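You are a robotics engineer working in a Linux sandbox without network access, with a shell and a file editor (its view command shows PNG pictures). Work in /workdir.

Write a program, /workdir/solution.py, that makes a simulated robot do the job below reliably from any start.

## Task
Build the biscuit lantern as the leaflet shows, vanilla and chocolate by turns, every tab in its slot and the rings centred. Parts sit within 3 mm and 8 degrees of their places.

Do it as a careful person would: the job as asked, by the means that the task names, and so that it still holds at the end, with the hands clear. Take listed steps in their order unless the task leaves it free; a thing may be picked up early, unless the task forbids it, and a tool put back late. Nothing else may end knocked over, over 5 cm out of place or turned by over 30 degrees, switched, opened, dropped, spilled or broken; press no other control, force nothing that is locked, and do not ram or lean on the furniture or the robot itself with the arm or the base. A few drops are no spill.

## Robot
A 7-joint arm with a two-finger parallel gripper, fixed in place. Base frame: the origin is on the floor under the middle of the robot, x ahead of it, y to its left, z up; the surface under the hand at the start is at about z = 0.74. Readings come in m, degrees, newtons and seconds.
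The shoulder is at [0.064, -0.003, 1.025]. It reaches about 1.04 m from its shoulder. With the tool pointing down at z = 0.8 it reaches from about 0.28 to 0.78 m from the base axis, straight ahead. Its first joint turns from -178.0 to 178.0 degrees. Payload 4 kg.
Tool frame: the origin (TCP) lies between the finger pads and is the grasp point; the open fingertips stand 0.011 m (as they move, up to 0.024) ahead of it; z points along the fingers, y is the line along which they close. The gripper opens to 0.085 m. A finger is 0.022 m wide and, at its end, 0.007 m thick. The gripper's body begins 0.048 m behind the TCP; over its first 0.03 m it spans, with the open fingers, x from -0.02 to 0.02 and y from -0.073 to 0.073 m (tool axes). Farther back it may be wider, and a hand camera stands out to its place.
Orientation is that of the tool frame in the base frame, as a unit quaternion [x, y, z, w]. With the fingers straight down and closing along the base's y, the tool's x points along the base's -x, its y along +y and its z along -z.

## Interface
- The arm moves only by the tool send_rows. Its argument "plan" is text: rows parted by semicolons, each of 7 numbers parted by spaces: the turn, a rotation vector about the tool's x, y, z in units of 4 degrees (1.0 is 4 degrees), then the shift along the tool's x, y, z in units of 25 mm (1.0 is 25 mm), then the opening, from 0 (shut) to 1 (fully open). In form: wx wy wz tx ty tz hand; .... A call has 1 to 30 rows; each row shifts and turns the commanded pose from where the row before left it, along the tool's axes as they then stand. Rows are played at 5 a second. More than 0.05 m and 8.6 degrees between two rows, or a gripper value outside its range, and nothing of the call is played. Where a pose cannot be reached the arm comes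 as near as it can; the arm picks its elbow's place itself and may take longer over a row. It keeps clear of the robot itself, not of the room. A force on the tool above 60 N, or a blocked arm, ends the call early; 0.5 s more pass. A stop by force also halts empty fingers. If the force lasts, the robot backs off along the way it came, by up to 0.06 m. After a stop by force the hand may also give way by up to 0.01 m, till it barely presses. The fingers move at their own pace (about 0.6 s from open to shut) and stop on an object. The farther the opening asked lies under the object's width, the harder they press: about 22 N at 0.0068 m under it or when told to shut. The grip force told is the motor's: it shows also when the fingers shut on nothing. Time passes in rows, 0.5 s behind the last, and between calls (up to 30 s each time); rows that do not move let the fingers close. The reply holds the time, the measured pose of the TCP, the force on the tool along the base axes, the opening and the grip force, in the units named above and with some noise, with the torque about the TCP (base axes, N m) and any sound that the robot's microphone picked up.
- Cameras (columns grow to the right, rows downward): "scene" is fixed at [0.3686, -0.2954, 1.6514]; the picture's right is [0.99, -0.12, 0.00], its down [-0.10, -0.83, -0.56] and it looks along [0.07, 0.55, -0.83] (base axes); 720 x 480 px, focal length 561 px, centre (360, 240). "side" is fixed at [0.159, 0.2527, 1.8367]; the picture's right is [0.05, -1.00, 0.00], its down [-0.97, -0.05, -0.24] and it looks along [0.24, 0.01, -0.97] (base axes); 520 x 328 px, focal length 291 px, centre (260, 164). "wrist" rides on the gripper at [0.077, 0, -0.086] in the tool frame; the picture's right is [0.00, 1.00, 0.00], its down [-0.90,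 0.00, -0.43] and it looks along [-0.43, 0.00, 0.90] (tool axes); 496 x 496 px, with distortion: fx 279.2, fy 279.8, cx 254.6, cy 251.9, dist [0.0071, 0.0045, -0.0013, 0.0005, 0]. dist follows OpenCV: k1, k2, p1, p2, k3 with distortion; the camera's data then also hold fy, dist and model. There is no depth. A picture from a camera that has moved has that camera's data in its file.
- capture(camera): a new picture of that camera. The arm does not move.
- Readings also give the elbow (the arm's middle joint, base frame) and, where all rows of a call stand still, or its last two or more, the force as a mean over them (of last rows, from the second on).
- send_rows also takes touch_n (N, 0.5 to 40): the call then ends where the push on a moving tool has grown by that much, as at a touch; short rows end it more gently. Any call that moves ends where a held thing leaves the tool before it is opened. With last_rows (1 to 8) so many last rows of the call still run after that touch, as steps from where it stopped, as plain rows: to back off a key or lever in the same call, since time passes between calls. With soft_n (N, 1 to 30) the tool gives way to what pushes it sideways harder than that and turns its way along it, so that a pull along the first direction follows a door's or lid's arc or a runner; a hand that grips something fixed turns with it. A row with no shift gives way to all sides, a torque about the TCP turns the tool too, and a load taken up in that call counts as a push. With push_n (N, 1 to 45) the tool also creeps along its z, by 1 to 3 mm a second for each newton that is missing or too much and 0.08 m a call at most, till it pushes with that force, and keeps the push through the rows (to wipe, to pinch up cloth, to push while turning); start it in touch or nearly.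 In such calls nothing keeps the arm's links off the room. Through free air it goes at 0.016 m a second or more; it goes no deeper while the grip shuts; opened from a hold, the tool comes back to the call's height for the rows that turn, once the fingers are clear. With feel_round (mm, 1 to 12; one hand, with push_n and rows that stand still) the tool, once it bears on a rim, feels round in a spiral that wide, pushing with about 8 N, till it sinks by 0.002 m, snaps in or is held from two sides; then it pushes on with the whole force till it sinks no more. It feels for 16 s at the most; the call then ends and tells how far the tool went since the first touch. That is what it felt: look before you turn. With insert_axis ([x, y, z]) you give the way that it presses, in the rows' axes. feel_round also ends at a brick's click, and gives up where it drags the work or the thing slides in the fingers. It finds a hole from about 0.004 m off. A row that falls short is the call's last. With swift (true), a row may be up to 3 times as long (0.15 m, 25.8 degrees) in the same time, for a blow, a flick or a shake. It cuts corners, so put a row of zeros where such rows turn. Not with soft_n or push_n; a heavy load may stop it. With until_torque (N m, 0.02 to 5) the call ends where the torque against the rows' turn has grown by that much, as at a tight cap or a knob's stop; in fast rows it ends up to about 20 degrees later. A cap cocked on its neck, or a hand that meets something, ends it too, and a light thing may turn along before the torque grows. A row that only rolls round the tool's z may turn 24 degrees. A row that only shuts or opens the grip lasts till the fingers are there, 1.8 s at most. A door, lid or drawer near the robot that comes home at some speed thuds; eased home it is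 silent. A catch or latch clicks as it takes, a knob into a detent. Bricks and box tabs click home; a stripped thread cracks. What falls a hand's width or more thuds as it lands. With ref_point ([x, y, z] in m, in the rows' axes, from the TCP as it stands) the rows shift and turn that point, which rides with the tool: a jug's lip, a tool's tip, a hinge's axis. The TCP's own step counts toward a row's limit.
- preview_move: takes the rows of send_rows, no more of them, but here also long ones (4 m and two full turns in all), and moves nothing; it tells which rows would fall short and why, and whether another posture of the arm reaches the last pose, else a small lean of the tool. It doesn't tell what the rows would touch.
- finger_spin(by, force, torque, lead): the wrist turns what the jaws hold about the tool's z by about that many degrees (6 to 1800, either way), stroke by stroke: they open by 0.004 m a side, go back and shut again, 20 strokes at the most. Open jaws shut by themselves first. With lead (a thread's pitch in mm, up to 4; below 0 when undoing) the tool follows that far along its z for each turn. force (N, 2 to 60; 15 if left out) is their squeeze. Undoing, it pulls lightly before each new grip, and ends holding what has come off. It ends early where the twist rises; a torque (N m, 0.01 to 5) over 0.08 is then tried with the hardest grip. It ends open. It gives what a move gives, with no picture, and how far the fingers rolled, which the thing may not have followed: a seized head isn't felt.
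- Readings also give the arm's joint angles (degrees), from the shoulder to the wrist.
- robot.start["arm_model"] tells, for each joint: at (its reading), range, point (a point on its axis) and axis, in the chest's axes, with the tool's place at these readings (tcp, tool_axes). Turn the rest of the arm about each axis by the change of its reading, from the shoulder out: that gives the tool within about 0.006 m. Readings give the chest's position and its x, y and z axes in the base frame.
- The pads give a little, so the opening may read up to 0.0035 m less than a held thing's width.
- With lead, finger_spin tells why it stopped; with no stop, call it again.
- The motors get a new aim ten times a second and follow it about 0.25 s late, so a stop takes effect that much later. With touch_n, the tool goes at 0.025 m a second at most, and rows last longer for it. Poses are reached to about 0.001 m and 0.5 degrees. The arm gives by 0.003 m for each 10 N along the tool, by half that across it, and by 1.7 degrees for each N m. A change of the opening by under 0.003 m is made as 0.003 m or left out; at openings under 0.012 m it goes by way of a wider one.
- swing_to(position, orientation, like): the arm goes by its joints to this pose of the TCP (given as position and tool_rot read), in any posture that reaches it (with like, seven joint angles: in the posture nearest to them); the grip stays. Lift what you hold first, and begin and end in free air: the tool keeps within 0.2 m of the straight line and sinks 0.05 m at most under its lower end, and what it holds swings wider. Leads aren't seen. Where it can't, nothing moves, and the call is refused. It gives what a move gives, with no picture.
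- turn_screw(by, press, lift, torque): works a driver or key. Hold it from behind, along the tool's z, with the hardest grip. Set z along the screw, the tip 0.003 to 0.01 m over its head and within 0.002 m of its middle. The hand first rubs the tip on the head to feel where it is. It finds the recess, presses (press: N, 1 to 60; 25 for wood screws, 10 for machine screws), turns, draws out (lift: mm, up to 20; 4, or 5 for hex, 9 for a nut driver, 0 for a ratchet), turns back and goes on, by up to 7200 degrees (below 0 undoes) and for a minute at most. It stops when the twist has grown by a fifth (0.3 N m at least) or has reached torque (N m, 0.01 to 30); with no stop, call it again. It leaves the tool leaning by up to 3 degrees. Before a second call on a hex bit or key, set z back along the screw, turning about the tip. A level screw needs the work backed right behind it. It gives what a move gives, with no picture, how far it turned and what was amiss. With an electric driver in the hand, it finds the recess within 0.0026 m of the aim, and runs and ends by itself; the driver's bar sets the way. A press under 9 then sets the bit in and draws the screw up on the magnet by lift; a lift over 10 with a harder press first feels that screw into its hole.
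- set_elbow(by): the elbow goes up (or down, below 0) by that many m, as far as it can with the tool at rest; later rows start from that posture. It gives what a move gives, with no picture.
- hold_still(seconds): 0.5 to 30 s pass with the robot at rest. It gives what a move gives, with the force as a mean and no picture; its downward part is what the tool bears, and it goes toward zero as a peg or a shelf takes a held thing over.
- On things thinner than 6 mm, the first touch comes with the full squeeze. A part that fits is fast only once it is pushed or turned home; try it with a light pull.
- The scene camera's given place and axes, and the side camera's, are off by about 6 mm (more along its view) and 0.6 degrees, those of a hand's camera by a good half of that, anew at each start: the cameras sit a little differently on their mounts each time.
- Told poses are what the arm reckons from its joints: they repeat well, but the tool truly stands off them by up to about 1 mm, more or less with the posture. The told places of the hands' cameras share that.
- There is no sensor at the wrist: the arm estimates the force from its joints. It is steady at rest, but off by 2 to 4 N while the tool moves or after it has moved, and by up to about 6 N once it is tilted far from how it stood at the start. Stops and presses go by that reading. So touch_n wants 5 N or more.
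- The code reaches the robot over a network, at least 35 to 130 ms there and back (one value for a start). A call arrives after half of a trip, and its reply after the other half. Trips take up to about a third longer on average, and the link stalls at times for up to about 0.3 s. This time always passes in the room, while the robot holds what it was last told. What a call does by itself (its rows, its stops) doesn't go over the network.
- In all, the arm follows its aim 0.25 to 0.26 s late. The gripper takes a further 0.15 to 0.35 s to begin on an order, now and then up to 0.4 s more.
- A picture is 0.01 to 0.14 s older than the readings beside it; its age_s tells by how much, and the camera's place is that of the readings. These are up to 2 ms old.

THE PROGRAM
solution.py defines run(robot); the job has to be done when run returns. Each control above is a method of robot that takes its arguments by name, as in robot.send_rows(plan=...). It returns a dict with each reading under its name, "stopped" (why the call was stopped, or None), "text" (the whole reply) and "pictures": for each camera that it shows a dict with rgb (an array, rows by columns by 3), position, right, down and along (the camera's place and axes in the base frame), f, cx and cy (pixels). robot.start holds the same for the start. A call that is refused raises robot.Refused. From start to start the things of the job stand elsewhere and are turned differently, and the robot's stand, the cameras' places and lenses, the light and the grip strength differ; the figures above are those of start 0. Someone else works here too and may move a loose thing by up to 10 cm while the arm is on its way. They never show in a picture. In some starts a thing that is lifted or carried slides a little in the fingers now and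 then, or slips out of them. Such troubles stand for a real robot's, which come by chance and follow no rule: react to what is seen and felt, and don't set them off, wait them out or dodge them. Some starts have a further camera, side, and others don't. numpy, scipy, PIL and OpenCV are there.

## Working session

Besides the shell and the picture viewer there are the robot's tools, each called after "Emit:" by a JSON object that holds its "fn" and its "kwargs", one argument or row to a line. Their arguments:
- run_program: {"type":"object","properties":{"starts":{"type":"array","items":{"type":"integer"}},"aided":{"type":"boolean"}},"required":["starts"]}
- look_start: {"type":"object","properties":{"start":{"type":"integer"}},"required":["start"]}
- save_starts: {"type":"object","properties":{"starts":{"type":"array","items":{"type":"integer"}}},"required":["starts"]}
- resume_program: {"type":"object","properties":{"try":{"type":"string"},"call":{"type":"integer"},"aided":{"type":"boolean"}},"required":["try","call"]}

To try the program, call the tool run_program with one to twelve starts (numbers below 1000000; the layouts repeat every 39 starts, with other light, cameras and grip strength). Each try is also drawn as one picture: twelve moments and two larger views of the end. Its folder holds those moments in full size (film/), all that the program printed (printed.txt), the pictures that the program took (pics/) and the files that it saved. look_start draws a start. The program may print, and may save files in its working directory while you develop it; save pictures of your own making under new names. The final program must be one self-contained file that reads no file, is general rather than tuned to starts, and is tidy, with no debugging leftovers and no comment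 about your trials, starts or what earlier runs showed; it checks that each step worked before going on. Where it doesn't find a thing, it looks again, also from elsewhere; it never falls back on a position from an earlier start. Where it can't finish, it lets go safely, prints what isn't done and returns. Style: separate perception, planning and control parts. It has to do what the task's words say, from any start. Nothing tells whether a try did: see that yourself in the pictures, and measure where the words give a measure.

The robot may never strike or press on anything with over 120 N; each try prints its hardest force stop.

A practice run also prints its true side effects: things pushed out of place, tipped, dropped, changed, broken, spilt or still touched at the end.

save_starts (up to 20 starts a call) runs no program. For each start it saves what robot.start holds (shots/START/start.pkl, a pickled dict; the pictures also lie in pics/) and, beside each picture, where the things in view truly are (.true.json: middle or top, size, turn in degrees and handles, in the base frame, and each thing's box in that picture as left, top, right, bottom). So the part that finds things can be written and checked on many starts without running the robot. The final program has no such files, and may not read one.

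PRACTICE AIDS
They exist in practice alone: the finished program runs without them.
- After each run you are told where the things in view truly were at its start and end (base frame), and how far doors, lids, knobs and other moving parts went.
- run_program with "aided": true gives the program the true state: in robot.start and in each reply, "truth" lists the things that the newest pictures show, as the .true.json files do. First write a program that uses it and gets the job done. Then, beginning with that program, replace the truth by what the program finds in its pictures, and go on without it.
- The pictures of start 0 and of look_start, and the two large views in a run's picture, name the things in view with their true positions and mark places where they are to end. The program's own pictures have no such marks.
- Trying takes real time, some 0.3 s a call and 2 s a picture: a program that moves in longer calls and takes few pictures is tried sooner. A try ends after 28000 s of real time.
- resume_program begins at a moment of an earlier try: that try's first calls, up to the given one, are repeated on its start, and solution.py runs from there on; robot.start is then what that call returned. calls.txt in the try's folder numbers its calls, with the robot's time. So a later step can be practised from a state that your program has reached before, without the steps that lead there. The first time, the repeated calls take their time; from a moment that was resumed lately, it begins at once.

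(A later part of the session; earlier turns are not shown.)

```bash
cd /workdir && cat src/c*.py src/d*.py
```

```text
# The hand, in the tool's axes.

FULL_OPENING = 85 * MM
HALF_PAD = 11 * MM


def tip_ahead(opening):
    """How far the fingertips stand ahead of the TCP: they swing forward as they shut."""
    return 11 * MM + np.sqrt((57.5 * MM) ** 2 - (opening / 2 - 5.6 * MM) ** 2) - 44 * MM


@functools.cache
def fingers_at(half_millimetres):
    y, tip = half_millimetres / 4, tip_ahead(half_millimetres / 2 * MM) / MM
    finger = [box(-11, 11, y, y + 7.5, tip - 38, tip),
              loft([(rectangle(-11, 11, y + 1, y + 21), tip - 42), (rectangle(-7.5, 7.5, y + 3, y + 13.5), tip - 6.5)]),
              loft([(rectangle(-20, 20, 7, 62 + y / 3.5), -72), (rectangle(-17, 17, y + 2, y + 30), tip - 40)])]
    return Shape(finger + [solid.moved(turn(z=180)) for solid in finger] + [box(-22, 22, -68, 68, -90, -64)])


def fingers_shape(opening):
    return fingers_at(round(min(opening, FULL_OPENING) / MM * 2))


@functools.cache
def hand_points(opening):
    return np.vstack([fingers_shape(opening).skin, WRIST.skin])


WRIST = Shape([lathe([(46, -300), (46, -95), (38, -78)], 12), box(-58, 0, -30, 30, -130, -84),
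               box(30, 97, -26, 26, -126, -78), lathe([(78, -230), (78, -160)], 12)], spacing=3 * MM)
PADS_SHADE = Shape([box(-14, -2, -4, 4, -20, 20)])


class Grip:
    """A way to hold a part: the tool's pose in the part's axes, the width held, and how much it is disliked."""

    def __init__(self, tool, width, slack, cost):
        self.tool = tool
        self.width = width
        self.approach_opening = min(width + 2 * slack, FULL_OPENING)
        self.release_opening = min(width + 9 * MM, FULL_OPENING)
        self.cost = cost


def grips(closing, down, deepest, width, tilts, cost=0.0, slack=8.0):
    """Grips that close along `closing` and reach along `down` to the point `deepest` (mm), tilted by each of `tilts`."""
    closing, down = unit(closing), unit(down)
    side = np.cross(closing, down)
    found = []
    for tilt in tilts:
        cos, sin = np.cos(np.radians(tilt)), np.sin(np.radians(tilt))
        along = down * cos + side * sin
        tips = np.array(deepest) * MM + HALF_PAD * (side * cos * np.clip(tilt / 30, -1, 1) - down * abs(sin))
        tool = frame(tips - along * tip_ahead(width * MM), np.c_[np.cross(closing, along), closing, along])
        found += [Grip(tool @ turn(z=flip), width * MM, slack * MM, cost) for flip in (0, 180)]
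    return found


# The parts. Each has z up as it stands in the lantern.

class Kind:
    """A kind of thing: its shape, the turns that leave it alike, the ways it can rest flat or lean, and the ways to hold it.

    It sinks into its seat by `depth`, with `play` along its x and y; the hand keeps `berth` more away from it (all mm).
    A biscuit is brittle and is held with little more than `squeeze` (N). A flat thing is the same either way up.
    """

    def __init__(self, name, shape, turns=1, rests=(), leans=(), holds=(), depth=0, play=(1.2, 1.2), berth=0,
                 squeeze=1.6, flat=False):
        self.name = name
        self.brittle = shape.colour in FLAVOURS
        self.squeeze = squeeze
        self.flat = flat
        self.shape = shape
        self.depth = depth * MM
        self.play = np.array(play) * MM
        self.berth = berth * MM
        self.alike = [turn(z=360 * k / turns) for k in range(turns)]
        self.rests = [np.eye(4), *rests]
        self.leans = list(leans)
        self.grips = list(holds)
        self.colours = {shape.colour, *(colour for colour, _ in shape.patches)} - {None}

    def upright(self, pose):
        """The pose, or for a flat thing that lies face down, the like pose with its face up."""
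        return pose @ shift(z=2 * self.shape.middle[2]) @ turn(x=180) if self.flat and pose[2, 2] < 0 else pose

    def probes(self):
        """A few points on the thing, by colour."""
        coloured = [(self.shape.colour, solid) for solid in self.shape.solids if self.shape.colour] + self.shape.patches
        points = {colour: [] for colour in self.colours}
        for k, (colour, solid) in enumerate(coloured):
            skin = solid.skin(self.shape.radius / 12)[len(solid.corners):]
            for other, patch in coloured[k + 1:]:
                skin = skin[(other == colour) | (patch.gap(skin) > 0.5 * MM)]
            points[colour] += list(skin)
        total = sum(map(len, points.values()))
        return [(colour, np.random.default_rng(0).permutation(found)[:12 + 70 * len(found) // total])
                for colour, found in sorted(points.items())]


FLAVOURS = ("vanilla", "chocolate")
X, Y, Z = np.eye(3)
SMALL_TILTS = (0, -8, 8, -16, 16, -24, 24, -32, 32)
LARGE_TILTS = (-40, 40, -50, 50, -60, 60)
RAISING_TILTS = (-30, -40, -50, -60)
FREEING_TILTS = (0, -18, 18, -36, 36)
FLAT = [turn(x=90), turn(x=-90)]
ON_EDGE = [turn(y=90), turn(y=-90)]

THIN = 6.5
SLOT_RADIUS = 48.25
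WINDOW_HEIGHT = 80
BASE_THICKNESS = 12
ROOF_THICKNESS = 14
RING_THICKNESS = 11
BASE_ABOVE_TABLE = 24 * MM
TRAY_HEIGHT = 10 * MM
TABLE_EDGE = 210 * MM
TAB_PLAY = (2.0, 1.0)


def hexagon(thickness, colour, patches=()):
    slot = rectangle(SLOT_RADIUS - 4.15, SLOT_RADIUS + 4.15, -13.6, 13.6)
    slots = [carry(turn(z=60 * k), at_height(slot, 0))[:, :2] for k in range(6)]
    return Shape([prism(circle(71.6, 6, 30), -thickness, 0, slots + [circle(19.55)])], colour, patches=patches)


def tab(length):
    root = rectangle(-12.5, 12.5, -THIN / 2, THIN / 2)
    return loft([(rectangle(-10.5, 10.5, -1.3, 1.3), -length), (root, 2.7 - length), (root, 0)])


def window(colour, pane):
    arch = mirrored([(12.9, 15.8), (12.9, 48.6), (9.6, 55.8), (0, 68.5)])
    body = slab(rectangle(-24, 24, 0, WINDOW_HEIGHT), THIN, [arch])
    upper_tab = tab(6).moved(shift(z=WINDOW_HEIGHT * MM) @ turn(y=180))
    shape = Shape([body, tab(11), upper_tab], colour, patches=[(pane, slab(arch, THIN + 0.2))])
    holds = grips(Y, -Z, (0, 0, 58), THIN, SMALL_TILTS) + grips(X, -Z, (0, 0, 55), 48, SMALL_TILTS + LARGE_TILTS[:2], 2.5)
    holds += grips(Y, -Z, (12, 0, 56), THIN, (40, 50), 3) + grips(X, Y, (0, 2.3, 58), 48, RAISING_TILTS, 3)
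    for height in (18, 40, 62):
        holds += grips(X, Y, (0, 2.3, height), 48, FREEING_TILTS, 4, slack=4)
    return Kind(colour + " window", shape, 2, FLAT + ON_EDGE, [turn(y=180)], holds, 11, TAB_PLAY)


def leaf(colour):
    shape = Shape([slab(mirrored([(16.8, 0), (16.8, 14.6), (15.9, 19), (7.9, 26.8), (0, 33.7)]), THIN), tab(7)], colour, MM)
    holds = grips(X, -Z, (0, 0, 6), 34, SMALL_TILTS) + grips(Y, -Z, (0, 0, 12), THIN, SMALL_TILTS + LARGE_TILTS[:4], 2)
    holds += grips(X, -Z, (0, 5, 6), 34, (0, -8, -16), 0.2) + grips(X, Y, (0, 2.3, 8), 34, RAISING_TILTS, 3)
    holds += grips(X, Y, (0, 2.3, 9), 34, FREEING_TILTS, 4, slack=3) + grips(Z, Y, (0, 2.3, 13.3), 40.5, FREEING_TILTS, 5, slack=3)
    return Kind(colour + " leaf", shape, 2, FLAT + ON_EDGE, [turn(y=133), turn(y=-133)], holds, 7, TAB_PLAY)


def ring(name, colour, radius, hole):
    outline = circle(radius * np.where(np.arange(32) % 2, 1, 0.967))
    shape = Shape([prism(outline, -RING_THICKNESS, 0, [circle(hole)])], colour, crisp=False)
    holds = [grip for tilts, cost, slack in ((SMALL_TILTS, 0, 8), (LARGE_TILTS, 3, 8), (FREEING_TILTS, 4, 3))
             for grip in grips(Y, -Z, (0, 0, -8.5), radius * 1.96, tilts, cost, slack)]
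    return Kind(name + " ring", shape, 16, (), [turn(x=20), turn(x=90)], holds, flat=True)


def candle():
    flame = lathe([(1.6, 31.5), (4.1, 38), (1.7, 47.1)], 12)
    shape = Shape([lathe([(17.5, 0), (18.2, 3), (18.2, 31.5)], 32), flame], "white", patches=[("gold", flame)])
    holds = grips(Y, -Z, (0, 0, 15), 36.5, SMALL_TILTS + LARGE_TILTS) + grips(Y, -Z, (-4, 0, 15), 36.5, (70, 80))
    holds += grips(Y, -Z, (-3, 0, 15), 36.5, (40, 60, 70, 80, 88, 96), 3, slack=4)
    return Kind("candle", shape, 24, FLAT[:1], [turn(x=24)], holds, 12)


def finial():
    outer, inner = np.radians(np.linspace(-90, 60.4, 14)), np.radians(np.linspace(46, -90, 12)[1:])
    half = np.vstack([np.c_[16 * np.cos(outer), 29.5 + 16 * np.sin(outer)],
                      np.c_[11.4 * np.cos(inner), 35.2 + 11.4 * np.sin(inner)]])
    shape = Shape([lathe([(3.6, -16), (4.3, -14.3), (4.3, 0)], 12), lathe([(8.6, 0), (9.2, 10.6), (7, 15)]),
                   slab(mirrored(half.round(3)), 6.1)], "gold", MM)
    holds = grips(Y, -Z, (0, 0, 17), 6.1, SMALL_TILTS + LARGE_TILTS[:4], slack=10)
    for roll in (0, -12, 12, -25, 25):
        holds += grips(heading(roll), heading(roll + 90), (0, 2.5, 29.5), 32, (25, 12, 0, -12, *RAISING_TILTS, -70), 3 + abs(roll) / 20)
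    on_horns = [turn(x=101.5), turn(x=-101.5)]
    on_peg = [turn(x=pitch) @ turn(z=roll) for pitch, roll in ((80, 0), (80, -25), (80, 25), (75, 90))]
    return Kind("finial", shape, 2, on_horns, on_peg, holds, 16)


PLATE_RIM = [box(66, 74, -14, 14, -9, -8).moved(turn(z=60 * k)) for k in range(6)]
BASE = Kind("base", hexagon(BASE_THICKNESS - 1, "chocolate", [("blue", solid) for solid in PLATE_RIM]), 6)
PLATE = Kind("plate", Shape([prism(circle(80, 16), -24, -11)], spacing=4 * MM))
ROOF = Kind("roof", hexagon(ROOF_THICKNESS, "vanilla"), 6, holds=grips(X, -Z, (39.1, 0, -11.5), 45.5, SMALL_TILTS[:5]),
            depth=6, play=(0.6, 0.6), squeeze=2.4, flat=True)
WINDOWS = {"vanilla": window("vanilla", "red"), "chocolate": window("chocolate", "gold")}
LEAVES = {flavour: leaf(flavour) for flavour in FLAVOURS}
RINGS = [ring("largest", "chocolate", 41, 17), ring("large", "vanilla", 35.5, 14.5),
         ring("middle", "chocolate", 28.8, 12), ring("small", "vanilla", 22, 8.8), ring("smallest", "chocolate", 14.8, 5.5)]
CANDLE = candle()
FINIAL = finial()


# The rack holds windows and leaves upright in sockets. Its y points to the back of the table, its z = 0 on the table.

RACK_ROWS = [(WINDOWS["vanilla"], 98.7), (WINDOWS["chocolate"], 33.7), (LEAVES["chocolate"], -36.3), (LEAVES["vanilla"], -96.3)]
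RACK_PLACES = [(kind, shift(x * MM, y * MM, 22 * MM)) for kind, y in RACK_ROWS for x in (-85, 0, 85)]
RACK_PATCHES = [(colour, solid.moved(place)) for kind, place in RACK_PLACES
                for colour, solid in [(kind.shape.colour, kind.shape.solids[0])] + kind.shape.patches]
RACK = Kind("rack", Shape([box(-139, 139, -185, 133, 0, 10)], spacing=4 * MM, patches=RACK_PATCHES))
SOCKET = Kind("socket", Shape([prism(rectangle(-18.5, 18.5, -9, 9), -12, 0, [rectangle(-13.6, 13.6, -4.2, 4.2)])]), 2)
HOLDER = Kind("holder", Shape([prism(circle(11, 16), -22, 0, [circle(4.8, 16)])]))
HOLDER_PLACE = shift(45 * MM, -156.4 * MM, 32 * MM)
LEAFLET = Kind("leaflet", Shape([box(-201, 201, 0, 1, 0, 293).moved(turn(x=-25))], "white", 5 * MM), berth=20)
# The rest of the table, beyond the rack, has other things on it; the hand keeps out of it.
BEYOND = Kind("beyond", Shape([box(260, 700, 38, 420, 0, 95)]))


# Where a part may be set aside, from the base's top (x to the front): on the table around the plate, or on the rings' tray.
SPARE_SPOTS = [shift(x * MM, y * MM, z - BASE_ABOVE_TABLE) for xs, ys, z in (
    ((150, -140), (-55, 0, 55), 0), ((-45, 25, 95), (-225, -285, -345), TRAY_HEIGHT)) for x in xs for y in ys]


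# ======================================================================================================================
# Perception: pictures and model fitting
# ======================================================================================================================

def ramp(values, low, high):
    return np.clip((values - low) / (high - low), 0, 1)


class Camera:
    """What has been learnt about one camera: the error of its told place, and its colour cast."""

    def __init__(self):
        self.correction = np.eye(4)
        self.casts = []

    def colour_maps(self, rgb):
        """How much each pixel looks like each colour of the kit, from 0 to 1, whatever the light."""
        red, green, blue = np.moveaxis(np.log(cv2.GaussianBlur(rgb, (0, 0), 1.0) + 8), -1, 0)
        light = (red + green + blue) / 3
        flavour, warmth = red - 1.8 * green + 0.8 * blue, red - blue
        lit = light > np.percentile(light, 40)
        if len(self.casts) < 9:
            self.casts.append(np.median(flavour[lit]))
        flavour, warmth, light = flavour - np.median(self.casts), warmth - np.median(warmth[lit]), light - np.median(light[lit])
        vanilla = ramp(-flavour, 0.07, 0.17) * ramp(warmth, -0.55, -0.35)
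        glossy = 0.7 * ramp(cv2.GaussianBlur(flavour, (0, 0), 1.5), 0.02, 0.08) * ramp(-light, 0.4, 0.7)
        return {"chocolate": np.maximum(ramp(flavour, 0.09, 0.2), glossy) * ramp(cv2.dilate(flavour, np.ones((5, 5))), 0.9, 0.65),
                "vanilla": vanilla,
                "gold": ramp(-flavour, 0.17, 0.37) * vanilla,
                "red": ramp(flavour, 0.45, 0.7),
                "blue": ramp(-warmth, 0.6, 1.0),
                "white": ramp(light, 0.1, 0.35) * (1 - vanilla) * ramp(warmth, 0.3, 0.1)}


class View:
    """One picture, with its camera's data and, for the hand's camera, the state of the hand."""

    def __init__(self, picture, camera=None, tool=None, opening=None):
        self.rgb = np.asarray(picture["rgb"], np.float32)
        self.size = np.array(self.rgb.shape[1::-1])
        self.focal = np.array([picture["f"], picture.get("fy", picture["f"])])
        self.centre = np.array([picture["cx"], picture["cy"]]) - 0.5
        self.lens = np.asarray(picture.get("dist", np.zeros(5)), float)
        axes = np.c_[picture["right"], picture["down"], picture["along"]]
        self.told = frame(picture["position"], Rotation.from_matrix(axes).as_matrix())
        self.camera = camera or Camera()
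        self.tool = tool
        self.opening = opening
        self.smooth = cv2.GaussianBlur(self.rgb, (0, 0), 0.6)
        self.colours = self.camera.colour_maps(self.rgb)
        self.tints = {}

    @property
    def pose(self):
        return self.told @ self.camera.correction

    def pixels(self, points):
        """Pixels of points given in the camera's axes."""
        x, y = np.moveaxis(points[..., :2] / np.maximum(points[..., 2:], 0.01), -1, 0)
        k1, k2, p1, p2, k3 = self.lens
        r2 = np.minimum(x * x + y * y, 3.0)
        scale = 1 + r2 * (k1 + r2 * (k2 + r2 * k3))
        u = x * scale + 2 * p1 * x * y + p2 * (r2 + 2 * x * x)
        v = y * scale + 2 * p2 * x * y + p1 * (r2 + 2 * y * y)
        return np.stack([u, v], -1) * self.focal + self.centre

    def project(self, points):
        return self.pixels(carry(inverse(self.pose), points))

    def rays(self, pixels):
        matrix = np.array([[self.focal[0], 0, self.centre[0]], [0, self.focal[1], self.centre[1]], [0, 0, 1]])
        flat = cv2.undistortPoints(np.asarray(pixels, float).reshape(-1, 1, 2), matrix, self.lens).reshape(-1, 2)
        return unit(np.c_[flat, np.ones(len(flat))] @ self.pose[:3, :3].T)

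    def on_level(self, pixels, z):
        """Where the rays of these pixels meet the level z."""
        rays, eye = self.rays(pixels), self.pose[:3, 3]
        return eye + rays * (z - eye[2]) / np.minimum(rays[:, 2:], -1e-3)

    def shows(self, pixels, margin=0):
        return np.all((pixels >= margin) & (pixels <= self.size - 1 - margin), axis=-1)

    def tinted(self, colours):
        """How much each pixel is at or beside any of these colours."""
        key = frozenset(colours)
        if key not in self.tints:
            self.tints[key] = cv2.dilate(np.max([self.colours[colour] for colour in colours], 0), np.ones((5, 5)))
        return self.tints[key]

    def hand(self):
        """The hand as a thing that blocks this view: a list of (shape, pose)."""
        return [] if self.tool is None else [(fingers_shape(self.opening), self.tool)]

    def silhouette(self, shape, pose):
        """The pixels that a shape covers, holes and hollows included."""
        mask = np.zeros(self.rgb.shape[:2], np.uint8)
        for solid in shape.solids:
            corners = carry(inverse(self.pose) @ pose, solid.corners)
            if corners[:, 2].min() > 0.005:
                cv2.fillConvexPoly(mask, cv2.convexHull(self.pixels(corners).clip(-3000, 3000).round().astype(np.int32)), 1)
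        return mask


def sample(image, pixels):
    flat = np.asarray(pixels, np.float32).reshape(-1, 2)
    rows = -(-len(flat) // 1000)
    grid = np.resize(flat, (rows, 1000, 2))
    values = cv2.remap(image, grid, None, cv2.INTER_LINEAR, borderMode=cv2.BORDER_REPLICATE)
    return values.reshape((rows * 1000,) + image.shape[2:])[:len(flat)].reshape(pixels.shape[:-1] + image.shape[2:])


def in_sight(view, points, blockers):
    """Which points (base frame) the view shows past the blockers, a list of (shape, pose)."""
    eye = view.pose[:3, 3]
    local = carry(inverse(view.pose), points)
    seen = (local[:, 2] > 0.02) & view.shows(view.pixels(local), 4)
    rays = unit(points - eye)
    for shape, pose in blockers:
        middle = carry(pose, shape.middle) - eye
        near = seen & (middle @ middle - (rays @ middle) ** 2 < shape.radius ** 2)
        if near.any():
            back = inverse(pose)
            seen[near] = ~shape.hides(carry(back, eye), carry(back, points[near]))
    return seen


def outline_marks(view, shape, pose, blockers, creases):
    """The shape's edge marks that the view should show: points, directions, and which of them lie on its outline."""
    eye = carry(inverse(pose), view.pose[:3, 3])
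    found = []
    for solid, marks in zip(shape.solids, shape.marks):
        points, along, left, right, hole = np.split(marks, (3, 6, 9, 12), 1)
        towards = unit(eye - points)
        facing = np.c_[(left * towards).sum(1), (right * towards).sum(1)]
        rim = facing[:, 0] * facing[:, 1] < 0
        sharp = (left * right).sum(1) < 0.6
        keep = rim | (sharp & (facing.min(1) > 0.12) & creases & shape.crisp)
        keep &= ~sharp | (np.where(hole[:, 0], facing[:, 0], facing.max(1)) > 0.12)
        keep &= np.abs((along * towards).sum(1)) < 0.95
        keep[keep] = ~shape.hides(eye, points[keep], but=solid)
        found.append(np.c_[points, along * np.where(facing[:, :1] > 0, 1, -1), rim][keep])
    found = np.vstack(found)
    found = found[in_sight(view, carry(pose, found[:, :3]), blockers)]
    return found[:, :3], found[:, 3:6], found[:, 6] > 0


class Sighting:
    """The edges of one shape in one view: where the model puts them and where the picture has them."""

    def __init__(self, view, shape, pose, blockers, reach):
        self.view = view
        self.points, along, self.rim = outline_marks(view, shape, pose, blockers, creases=reach < 5)
        self.count = len(self.points)
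        if self.count:
            self._search(shape, pose, along, reach)

    def _search(self, shape, pose, along, reach):
        view, step = self.view, 0.5
        self.expected = view.project(carry(pose, self.points))
        tangent = unit(view.project(carry(pose, self.points + along * 0.1 * MM)) - self.expected)
        self.normal = np.c_[-tangent[:, 1], tangent[:, 0]]
        offsets = np.arange(-reach - 3, reach + 3.01, step)
        line = self.expected[:, None] + offsets[:, None] * self.normal[:, None]
        profile = np.mean([sample(view.smooth, line + side * tangent[:, None]) for side in (-1, 0, 1)], 0)
        contrast = np.linalg.norm(np.gradient(profile, step, axis=1), axis=2)
        merit = np.minimum(contrast / (profile.mean(2) + 30) / 0.08, 4) ** 0.5
        self.bounds = np.zeros(0)
        if shape.colour:
            inside = sample(view.colours[shape.colour], line)
            for colour, solid in shape.patches:
                if solid in shape.solids and (on := solid.gap(self.points) < 0.1 * MM).any():
                    inside[on] = sample(view.colours[colour], line[on])
            drop = np.roll(inside, 4, 1) - np.roll(inside, -4, 1)
            self.bounds = drop[self.rim, len(offsets) // 2]
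            merit *= np.where(self.rim[:, None], np.clip(0.35 + drop, 0.05, 1), 0.5)
        peak = (contrast >= np.roll(contrast, 1, 1)) & (contrast > np.roll(contrast, -1, 1)) & (contrast > 1.5)
        merit *= peak & (np.abs(offsets) <= reach)
        best = (merit * np.exp(-0.5 * (offsets / (0.7 * reach)) ** 2)).argmax(1).clip(1, len(offsets) - 2)
        rows = np.arange(self.count)
        before, at, after = (contrast[rows, best + k] for k in (-1, 0, 1))
        fine = np.clip(0.5 * (before - after) / np.minimum(before - 2 * at + after, -1e-6), -0.5, 0.5)
        self.offset = offsets[best] + fine * step
        self.weight = np.minimum(merit[rows, best], 1.0)

    def errors(self, placing):
        """How far (px) the found edges lie outside the model's, were the shape at `placing` in the camera's axes."""
        moved = self.view.pixels(carry(placing, self.points)) - self.expected
        return self.offset - (moved * self.normal).sum(1)


class Fit:
    """The result of an alignment, with three measures from 0 to 1.

    support is the share of the models' edges that the pictures bear out; key is the same, but with each edge counted by
    how much the result rests on it; outline tells how sharply the things' colours end where their outlines should be.
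    """

    def __init__(self, values, support=0.0, key=0.0, outline=0.0):
        self.values = values
        self.support = support
        self.key = key
        self.merit = support + key
        self.outline = outline


def align(subjects, spread, reaches):
    """Finds the values that lay the models' edges on the pictures' edges.

    subjects(values) lists (view, shape, pose, blockers); spread is how far each value may be from zero.
    """
    spread = np.asarray(spread, float)
    values = np.zeros(len(spread))

    def placings(at):
        return [inverse(view.pose) @ pose for view, _, pose, _ in subjects(at)]

    for reach in reaches:
        sightings = [Sighting(*subject, reach) for subject in subjects(values)]
        used = [k for k, sighting in enumerate(sightings) if sighting.count]
        if not used:
            return Fit(values)

        def errors(at):
            placed = placings(at)
            return np.concatenate([sightings[k].errors(placed[k]) for k in used])

        weight = np.concatenate([sightings[k].weight for k in used])
        base = errors(values)
        slopes = np.array([(base - errors(values + step)) / 1e-3 for step in np.diag(spread) * 1e-3]).T
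        change = np.zeros(len(values))
        for scale in np.geomspace(reach, max(reach / 5, 0.5), 6):
            left = base - slopes @ change
            trust = weight / (1 + (left / scale) ** 2) ** 2 / (4 * max(scale, 0.5) ** 2)
            system = slopes.T @ (slopes * trust[:, None]) + np.eye(len(values))
            change = np.linalg.solve(system, slopes.T @ (trust * base) - values / spread)
        values = values + change * spread
    borne_out = np.exp(-(errors(values) / 1.2) ** 2) * ramp(weight, 0.05, 0.3)
    bounds = np.concatenate([sightings[k].bounds for k in used])
    leverage = (slopes * np.linalg.solve(slopes.T @ slopes + np.eye(len(values)), slopes.T).T).sum(1) + 1e-9
    return Fit(values, borne_out.sum() / max(len(borne_out), 60), borne_out @ leverage / leverage.sum(),
               max(bounds.sum(), 0) / max(len(bounds), 40))
```

```bash
cd /workdir && cat src/e*.py
```

```text
# ======================================================================================================================
# Perception: finding things
# ======================================================================================================================

SURE, LIKELY, FAINT = 0.6, 0.43, 0.33
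ROBOT_RADIUS = 0.17
DENT = 0.3 * MM
SLIDE = np.array([4 * MM, 6 * MM, 9])


class Thing:
    """A thing of some kind, its pose where that is known, and other spots at which it may be."""

    def __init__(self, kind, pose=None):
        self.kind = kind
        self.shape = kind.shape
        self.pose = pose
        self.last_pose = None
        self.leads = []
        self.searches = 0

    @property
    def middle(self):
        return carry(self.pose, self.shape.middle)

    def lose(self, spot):
        """Forgets the pose; the thing is likeliest to be near this spot."""
        self.pose, self.last_pose = None, self.pose
        self.leads.insert(0, np.array(spot))

    def adopt(self, found):
        """Takes the likeliest of some (confidence, pose) pairs as the pose, and the next ones as leads."""
        found = sorted(found, key=lambda lead: -lead[0])
        if found and found[0][0] > LIKELY:
            self.pose = found.pop(0)[1]
        self.leads = [carry(pose, self.shape.middle) for confidence, pose in found[:2] if confidence > FAINT]


class Evidence:
    """Where some views show a kind's colours that no known thing accounts for."""

    def __init__(self, kind, views, known):
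        self.kind = kind
        self.views = views
        self.maps = []
        for view in views:
            free = np.ones(view.rgb.shape[:2], np.float32)
            for thing in known:
                if thing.shape.colour:
                    coloured = view.tinted(thing.kind.colours) if thing.kind is not LEAFLET else 1
                    free *= 1 - coloured * cv2.dilate(view.silhouette(thing.shape, thing.pose), np.ones((7, 7)))
            for shape, pose in view.hand():
                free *= 1 - cv2.dilate(view.silhouette(shape, pose), np.ones((9, 9)))
            free[[0, -1]] = free[:, [0, -1]] = 0
            self.maps.append({colour: np.dstack([view.colours[colour] * free, free]) for colour in kind.colours})

    def share(self, colour, points):
        """For groups of points (last but one axis), the share that falls on the colour, over all views."""
        total = np.zeros(points.shape[:-2] + (2,))
        for view, maps in zip(self.views, self.maps):
            back = inverse(view.pose)
            ahead = carry(back, points[..., 0, :])
            near = (ahead[..., 2] > 0.03) & view.shows(view.pixels(ahead), -150)
            if near.any():
                total[near] += sample(maps[colour], view.pixels(carry(back, points[near]))).mean(-2)
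        return total[..., 0] / (total[..., 1] + 0.15 * len(self.views) ** 0.7)

    def score(self, poses):
        """How well the kind lies on its colours at each of these poses."""
        poses = np.asarray(poses)
        shares = [self.share(colour, np.einsum("nij,mj->nmi", poses[:, :3, :3], points) + poses[:, None, :3, 3])
                  for colour, points in self.kind.probes]
        return np.average(shares, 0, [len(points) for _, points in self.kind.probes])

    def seeds(self, colour, radius, levels, around, within):
        """The likeliest spots for a patch of this colour and size, near a point and at these heights."""
        cell = max(3 * MM, radius / 12)
        steps = np.arange(-within, within, cell)
        grid = np.stack(np.meshgrid(steps, steps, indexing="ij"), -1) + around[:2]
        size = int(radius / cell) | 1
        found = []
        for z in levels:
            spots = np.dstack([grid, np.full(grid.shape[:2], z)])
            share = self.share(colour, spots[:, :, None]) ** 2
            share = cv2.GaussianBlur(share, (0, 0), size / 2) - cv2.GaussianBlur(share, (0, 0), size * 1.2)
            peaks = (share == cv2.dilate(share, np.ones((2 * size + 1,) * 2))) & (share > 0.01)
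            peaks &= (np.hypot(*np.meshgrid(steps, steps)) < within) & (np.linalg.norm(grid, axis=2) > ROBOT_RADIUS)
            found += zip(share[peaks], spots[peaks])
        seeds = []
        for _, spot in sorted(found, key=lambda peak: -peak[0]):
            if all(np.linalg.norm(spot - seed) > radius for seed in seeds):
                seeds.append(spot)
        return seeds[:5]

    def breadth(self, axes, spot):
        """How broadly the kind, turned in each of these ways, faces the cameras: 1 at its broadest."""
        thinness = np.linalg.inv(np.cov(self.kind.shape.skin.T))
        sights = unit([view.pose[:3, 3] - spot for view in self.views if view.shows(view.project(spot), -150)] or [UP]) @ axes
        return np.sqrt((sights @ thinness * sights).sum(2) / np.linalg.eigvalsh(thinness).max()).mean(1)

    def swarm(self, seed, rest, floors, rng):
        """Good poses near the seed, as (merit, pose), the best first.

        The kind rests in one way on one of the floors or, with no rest given, lies in any way. Each of many guesses climbs
        by random steps, and the worst drop out on the way.
        """
        shape, brood = self.kind.shape, 12
        if rest is None:
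            axes, freedom = Rotation.random(600, rng).as_matrix(), np.ones(6)
            middles = np.tile(seed, (len(axes), 1))
        else:
            places = list(itertools.product(range(0, 360, 20), floors))
            axes = np.array([(turn(z=yaw) @ rest)[:3, :3] for yaw, _ in places])
            middles = np.array([(*seed[:2], floor - ((shape.corners - shape.middle) @ rest[2, :3]).min()) for _, floor in places])
            freedom = np.array([1, 1, 0, 0, 0, 1.0])
        for step in np.geomspace(0.3, 0.015, 9):
            change = rng.normal(0, step, (len(axes), brood, 6)) * freedom
            change[:, 0] = 0
            turns = Rotation.from_rotvec(change[..., 3:].reshape(-1, 3) * min(1.5, 0.2 / step)).as_matrix()
            axes = turns @ np.repeat(axes, brood, 0)
            middles = (middles[:, None] + change[..., :3] * shape.radius).reshape(-1, 3)
            poses = np.tile(np.eye(4), (len(axes), 1, 1))
            poses[:, :3, :3], poses[:, :3, 3] = axes, middles - axes @ shape.middle
            merits = self.score(poses) * self.breadth(axes, seed) ** 0.2
            best = merits.reshape(-1, brood).argmax(1) + np.arange(0, len(merits), brood)
            best = best[np.argsort(-merits[best])][:max(4, int(len(best) * 0.65))]
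            axes, middles = axes[best], middles[best]
        return list(zip(merits[best], map(self.kind.upright, poses[best])))

    def confidence(self, pose, fit):
        return float(fit.support ** 0.6 * (fit.outline * self.score([pose])[0]) ** 0.2)


def spread(across, up, tilt, yaw):
    """How unsure a pose is, in mm and degrees."""
    return np.array([across * MM, across * MM, up * MM, tilt, tilt, yaw])


class Scene:
    """What is known about the table and the things on it."""

    def __init__(self):
        self.table = 0.74
        self.rng = np.random.default_rng(1)
        self.things = []
        self.base, self.plate, self.rack, self.holder, self.leaflet = map(self.add, (BASE, PLATE, RACK, HOLDER, LEAFLET))
        self.sockets = [self.add(SOCKET) for _ in RACK_PLACES]
        self.racked = [self.add(kind) for kind, _ in RACK_PLACES]
        self.parts = self.racked + [self.add(kind) for kind in [ROOF, FINIAL, CANDLE, *RINGS]]
        self.beyond = self.add(BEYOND)
        self.lantern = [self.base, self.plate]

    def add(self, kind):
        self.things.append(Thing(kind))
        return self.things[-1]

    def known(self, *but):
        return [thing for thing in self.things if thing.pose is not None and thing not in but]

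    def loose(self, kind=None):
        return [part for part in self.parts if part not in self.lantern and kind in (None, part.kind)]

    def blockers(self, view, *but):
        return view.hand() + [(thing.shape, thing.pose) for thing in self.known(self.leaflet, self.beyond, *but)]

    def floors(self, around, within):
        """The levels on which a thing may lie near a point."""
        heights = dict.fromkeys((BASE, ROOF, *RINGS), 0) | dict.fromkeys(WINDOWS.values(), WINDOW_HEIGHT * MM)
        tops = [thing.pose[2, 3] + heights[thing.kind] for thing in self.lantern if thing.kind in heights
                and thing.pose is not None and np.linalg.norm((thing.pose[:3, 3] - around)[:2]) < within + thing.shape.radius]
        floors = [self.table, self.table + TRAY_HEIGHT]
        for top in tops:
            floors += [top] * all(abs(top - floor) > 3 * MM for floor in floors)
        return floors

    def gaps(self, points, *but):
        """How far each point is from the known things, up to 30 mm."""
        gaps = np.full(len(points), 30 * MM)
        for thing in self.known(*but):
            near = ((points - thing.middle) ** 2).sum(1) < (thing.shape.radius + 30 * MM + thing.kind.berth) ** 2
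            if near.any():
                gap = thing.shape.gap(carry(inverse(thing.pose), points[near])) - thing.kind.berth
                gaps[near] = np.minimum(gaps[near], gap)
        return gaps

    # One thing

    def fit(self, thing, pose, views, unsure, reaches):
        """The thing's pose near the given one that agrees best with the views' edges, and that fit."""
        pivot = shift(*thing.shape.middle)
        blockers = [self.blockers(view, thing) for view in views]

        def posed(values):
            return nudged(pose @ pivot, values) @ inverse(pivot)

        fit = align(lambda values: [(view, thing.shape, posed(values), blocked) for view, blocked in zip(views, blockers)],
                    unsure, reaches)
        return posed(fit.values), fit

    def rested(self, thing, pose):
        """The pose set flat on the floor or in the stand that it nearly rests on, or None where there is none."""
        ups = [(pose @ alike)[:3, :3] @ rest[2, :3] for rest in thing.kind.rests for alike in thing.kind.alike]
        up = max(ups, key=lambda up: up[2])
        pivot = shift(*thing.shape.middle)
        level = nudged(pose @ pivot, np.r_[0, 0, 0, turn_of(turn_onto(up, UP))]) @ inverse(pivot)
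        foot = carry(level, thing.shape.corners)[:, 2].min()
        stands = [stand.pose[2, 3] - level[2, 3] for stand in self.sockets + [self.holder]
                  if stand.pose is not None and distance(stand.pose, level) < 10 * MM and tilt_of(level) < 1]
        drop = min(stands or [floor - foot for floor in self.floors(level[:3, 3], 0)], key=abs)
        return raised(level, drop) if angle_between(up, UP) < 10 and (stands or -5 * MM < drop < 8 * MM) else None

    def refine(self, thing, pose, views):
        """The fit of a thing at rest near this pose, or a free fit where that agrees better with the views."""
        free = self.fit(thing, pose, views, spread(6, 4, 10, 12), (8, 5, 3, 2, 2))
        starts = [(self.rested(thing, pose), 4, (8, 5, 3, 2)), (self.rested(thing, free[0]), 2, (4, 2, 2))]
        fits = [self.fit(thing, start, views, spread(across, 0.3, 0.01, 8), reaches)
                for start, across, reaches in starts if start is not None]
        flat = max(fits, key=lambda fit: fit[1].merit, default=free)
        leaning = angle_between(flat[0][2, :3], free[0][2, :3]) > 4
        return flat if flat[1].merit > free[1].merit - (0.16 if leaning else 0.45) else free

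    def search(self, thing, views, around, within, fallen=False):
        """Places where the views may show the thing: a list of (confidence, pose), the best first."""
        if not views:
            return []
        evidence = Evidence(thing.kind, views, self.known(thing))
        floors = self.floors(around, within) if fallen else [self.table + TRAY_HEIGHT, self.table]
        levels = [floor + rise for floor in floors for rise in {5 * MM, np.clip(thing.shape.middle[2], 5 * MM, 35 * MM)}]
        rests = thing.kind.rests + thing.kind.leans + [None] * fallen
        found = []
        for seed in evidence.seeds(thing.shape.colour, thing.shape.radius, levels, around, within):
            guesses = [guess for rest in rests for guess in evidence.swarm(seed, rest, floors, self.rng)]
            guesses.sort(key=lambda guess: -guess[0])
            starts = []
            for merit, pose in guesses:
                if merit > max(0.2, guesses[0][0] - 0.2) and not any(much_alike(thing.kind, pose, other) for other in starts):
                    starts.append(pose)
            fits = [self.refine(thing, pose, views) for pose in starts[:10 if fallen else 5]]
            found += sorted(((evidence.confidence(*fit), fit[0]) for fit in fits), key=lambda lead: -lead[0])[:1]
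        return sorted(found, key=lambda lead: -lead[0])

    def recall(self, thing, views):
        """Like a search, but only where the thing last was. It finds a thing among others of its own colour, too."""
        if thing.last_pose is None or not views:
            return []
        pose, fit = self.refine(thing, thing.last_pose, views)
        return [(Evidence(thing.kind, views, []).confidence(pose, fit), pose)] if fit.support > 0.65 else []

    def track(self, thing, views):
        """Brings a loose thing's pose up to date from close views. Tells whether the last of them shows it."""
        pose, _ = self.refine(thing, thing.pose, views)
        _, fit = self.fit(thing, pose, views[-1:], spread(0.5, 0.5, 0.5, 0.5), (2,))
        confidence = Evidence(thing.kind, views[-1:], []).confidence(pose, fit)
        shown = fit.support > 0.7 or (fit.support > 0.58 and confidence > LIKELY)
        if shown:
            thing.pose = nearest_alike(thing.kind, pose, thing.pose)
        return shown

    # Groups of things

    def fit_group(self, things, views, unsure, reaches, held=()):
        """The common move that lays some things on the views' edges, and that fit."""
        pivot = frame(things[0].pose[:3, 3])
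        blockers = {(view, thing): self.blockers(view, thing) + [(shape, view.tool @ pose) for shape, pose in held]
                    for view in views for thing in things}

        def move(values):
            return nudged(pivot, values) @ inverse(pivot)

        fit = align(lambda values: [(view, thing.shape, move(values) @ thing.pose, blocked)
                                    for (view, thing), blocked in blockers.items()], unsure, reaches)
        return move(fit.values), fit

    def move_lantern(self, move):
        for thing in self.lantern:
            thing.pose = move @ thing.pose

    def find_base(self, views, around, within):
        """Finds the base, wherever it was before, and moves what stands on it along."""
        evidence = Evidence(BASE, views, [])
        height = self.table + BASE_ABOVE_TABLE
        old = [thing.pose for thing in self.lantern]
        for thing in self.lantern:
            thing.pose = None
        found = []
        for seed in evidence.seeds("chocolate", BASE.shape.radius, [height], around, within):
            guess = evidence.swarm(seed, np.eye(4), [height + BASE.shape.corners[:, 2].min()], self.rng)[0][1]
            pose, fit = self.fit(self.base, guess, views, spread(8, 6, 0.01, 12), (10, 7, 5, 3, 2))
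            found.append((evidence.confidence(pose, fit), pose))
        confidence, pose = max(found, key=lambda lead: lead[0], default=(0, None))
        for thing, before in zip(self.lantern, old):
            thing.pose = before
        if confidence < LIKELY:
            return False
        if old[0] is None:
            self.base.pose = self.plate.pose = pose
        else:
            self.move_lantern(nearest_alike(BASE, pose, old[0]) @ inverse(old[0]))
        return True

    def calibrate(self, camera, views, height_known):
        """Finds where the hand's camera truly sits, and the base with it, from views of the base."""
        told, pose = camera.correction, self.base.pose
        if not height_known:
            pose = raised(pose, self.table + BASE_ABOVE_TABLE - pose[2, 3])

        def subjects(values):
            camera.correction = told @ nudged(np.eye(4), values[:6])
            return [(view, BASE.shape, nudged(pose, values[6:]), self.blockers(view, self.base)) for view in views]

        fit = align(subjects, np.r_[spread(4, 6, 0.5, 0.5), spread(8, 3 if height_known else 0.3, 0.01, 5)], (10, 6, 4, 3, 2, 2))
        self.base.pose = self.plate.pose = subjects(fit.values)[0][2]
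        self.table = self.base.pose[2, 3] - BASE_ABOVE_TABLE
        return fit.support > 0.6

    def find_rack(self, views):
        """Finds the rack by its windows' panes, and notes which of its sockets hold a part."""
        evidence = Evidence(RACK, views, self.lantern)
        guesses = [] if self.rack.pose is None else [self.rack.pose]
        for kind in WINDOWS.values():
            for seed in evidence.seeds(kind.shape.patches[0][0], 15 * MM, [self.table + 60 * MM], self.base.middle, 0.6):
                guesses += [shift(seed[0], seed[1], self.table + place[2, 3]) @ turn(z=yaw) @ inverse(place)
                            for yaw in range(0, 360, 3) for other, place in RACK_PLACES if other is kind]
        if not guesses:
            return False
        guess = guesses[np.argmax(evidence.score(guesses))]
        fit = align(lambda values: [(view, kind.shape, nudged(guess, values) @ place, view.hand())
                                    for view in views for kind, place in RACK_PLACES], spread(8, 0.2, 0.01, 4), (8, 5, 3, 2))
        if fit.support < 0.45:
            return False
        self.rack.pose = self.beyond.pose = nudged(guess, fit.values)
        self.holder.pose = self.rack.pose @ HOLDER_PLACE
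        for socket, part, (_, place) in zip(self.sockets, self.racked, RACK_PLACES):
            socket.pose = self.rack.pose @ place
            if part not in self.lantern:
                part.pose = socket.pose
        return True

    def find_leaflet(self, views):
        """Finds the leaflet, which stands behind the base and faces the front."""
        evidence = Evidence(LEAFLET, views, [])
        behind = frame(np.r_[self.base.pose[:2, 3], self.table], self.rack.pose[:3, :3])
        guesses = [behind @ shift(x, y) @ turn(z=yaw) for x in np.arange(-0.2, 0.2, 0.015)
                   for y in np.arange(0.1, 0.4, 0.015) for yaw in (-10, -5, 0, 5, 10)]
        rims = [evidence.score([guess @ shift(*step) for guess in guesses]) for step in ((0, -0.03), (0.03, 0), (-0.03, 0))]
        guess = guesses[np.argmax(evidence.score(guesses) - 0.15 * np.mean(rims, 0))]
        self.leaflet.pose = self.fit(self.leaflet, guess, views, spread(15, 0.1, 0.01, 5), (25, 15, 8, 4))[0]

    def follow(self, seat, views, held=()):
        """Brings a seat's pose up to date from views of its landmarks. Tells whether they show these."""
        landmarks = [thing for thing in seat.landmarks if thing.pose is not None]
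        move, fit = self.fit_group(landmarks, views, spread(1.5, 1, 0.05, 0.7), (5, 3, 2, 2), held)
        if fit.support < 0.55:
            wide = self.fit_group(landmarks, views, spread(8, 1, 0.05, 5), (20, 12, 7, 4, 2, 2), held)
            move, fit = wide if wide[1].support > fit.support + 0.15 else (move, fit)
        if fit.support < 0.4:
            return False
        if seat.host in self.lantern:
            self.move_lantern(move)
        else:
            seat.host.pose = move @ seat.host.pose
        if seat.guide in landmarks:
            move, fit = self.fit_group([seat.guide], views, spread(1.5, 0.01, 0.01, 0.01), (8, 5, 3, 2), held)
            seat.guide.pose = move @ seat.guide.pose if fit.support > 0.6 else seat.guide.pose
        return True

    def seated(self, part, seat, views, tolerance):
        """Measures a part that should be in its seat. Tells whether it is there; None if the views do not show it."""
        pivot = shift(*part.shape.middle)
        pose, fit = self.fit(part, seat.pose, views, spread(2, 0.3, 0.01, 3), (6, 4, 2, 2))
        free = self.fit(part, seat.pose, views, spread(2, 2, 4, 4), (8, 5, 3, 2, 2))
        if max(free[1].support, fit.support) < 0.6:
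            free = self.fit(part, seat.pose, views, spread(5, 4, 8, 8), (20, 12, 8, 5, 3, 2, 2))
        if free[1].merit > fit.merit + 0.16:
            pose, fit = free
        if fit.support < 0.55:
            return None
        error = difference(pose @ pivot, seat.pose @ pivot)
        is_round = len(part.kind.alike) > 6
        angle = np.linalg.norm(error[3:5] if is_round else error[3:])
        there = np.linalg.norm(error[:2]) < tolerance and abs(error[2]) < 2.5 * MM and angle < 6
        part.pose = frame(np.r_[pose[:2, 3], seat.pose[2, 3]], seat.pose[:3, :3]) if there and is_round else pose
        return bool(there)

    def covered(self, part):
        """Whether another part rests on this ring."""
        return part.kind in RINGS and any(0.5 < (other.middle - part.middle)[2] / (RING_THICKNESS * MM) < 2.5
                                          and np.linalg.norm((other.middle - part.middle)[:2]) < 12 * MM
                                          for other in self.known(part))

    # A part in the hand

    def fit_held(self, thing, in_hand, width, view):
        """The pose of a held part in the tool's axes, and that fit. The pads dent it; it can slide and turn between them."""
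        blockers = self.blockers(view, thing) + [(PADS_SHADE, view.tool)] * (thing.kind is FINIAL and width < 10 * MM)
        askew = 0.7 if thing.kind.brittle and thing.kind is not ROOF else 2.0

        def fit_in_hand(posed, unsure, reaches):
            return align(lambda values: [(view, thing.shape, view.tool @ posed(values), blockers)], unsure, reaches)

        def refined(start):
            def dented(values):
                return nudged(np.eye(4), values) @ np.diag([1, 1 - (DENT + values[6]) / width, 1, 1]) @ start

            fit = fit_in_hand(dented, (1.5 * MM, 0.6 * MM, 1.5 * MM, askew, 1.5, askew, 0.6 * MM), (5, 3, 2, 2))
            return nudged(np.eye(4), fit.values) @ start, dented(fit.values), fit

        def slide(along, down, twist):
            return shift(along, 0, down) @ turn(y=twist)

        def slid(start, reaches):
            fit = fit_in_hand(lambda values: slide(*(start + values)) @ shown, (4 * MM, 4 * MM, 6), reaches)
            total = start + fit.values
            return fit.key + fit.support / 2 - 0.03 * np.sum((total / SLIDE) ** 2), slide(*total)

        pose, shown, fit = refined(in_hand)
        merit, _ = slid(np.zeros(3), (3, 2))
        if merit < 1.27:
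            starts = self.rng.normal(0, SLIDE, (40, 3))
            better, change = max((slid(start, (14, 8, 4, 2)) for start in starts), key=lambda found: found[0])
            if better > merit + 0.08:
                pose, _, fit = refined(change @ pose)
        return pose, fit


def nearest_alike(kind, pose, other):
    """Of the poses in which a thing looks the same, the one that is turned least from `other`."""
    return max((pose @ alike for alike in kind.alike), key=lambda same: np.trace(same[:3, :3].T @ other[:3, :3]))


def much_alike(kind, pose, other, apart=5 * MM, turned=14):
    """Whether a thing lies in nearly the same way at two poses."""
    pivot = shift(*kind.shape.middle)
    change = difference(nearest_alike(kind, pose, other) @ pivot, other @ pivot)
    return np.linalg.norm(change[:3]) < apart and np.linalg.norm(change[3:]) < turned
```

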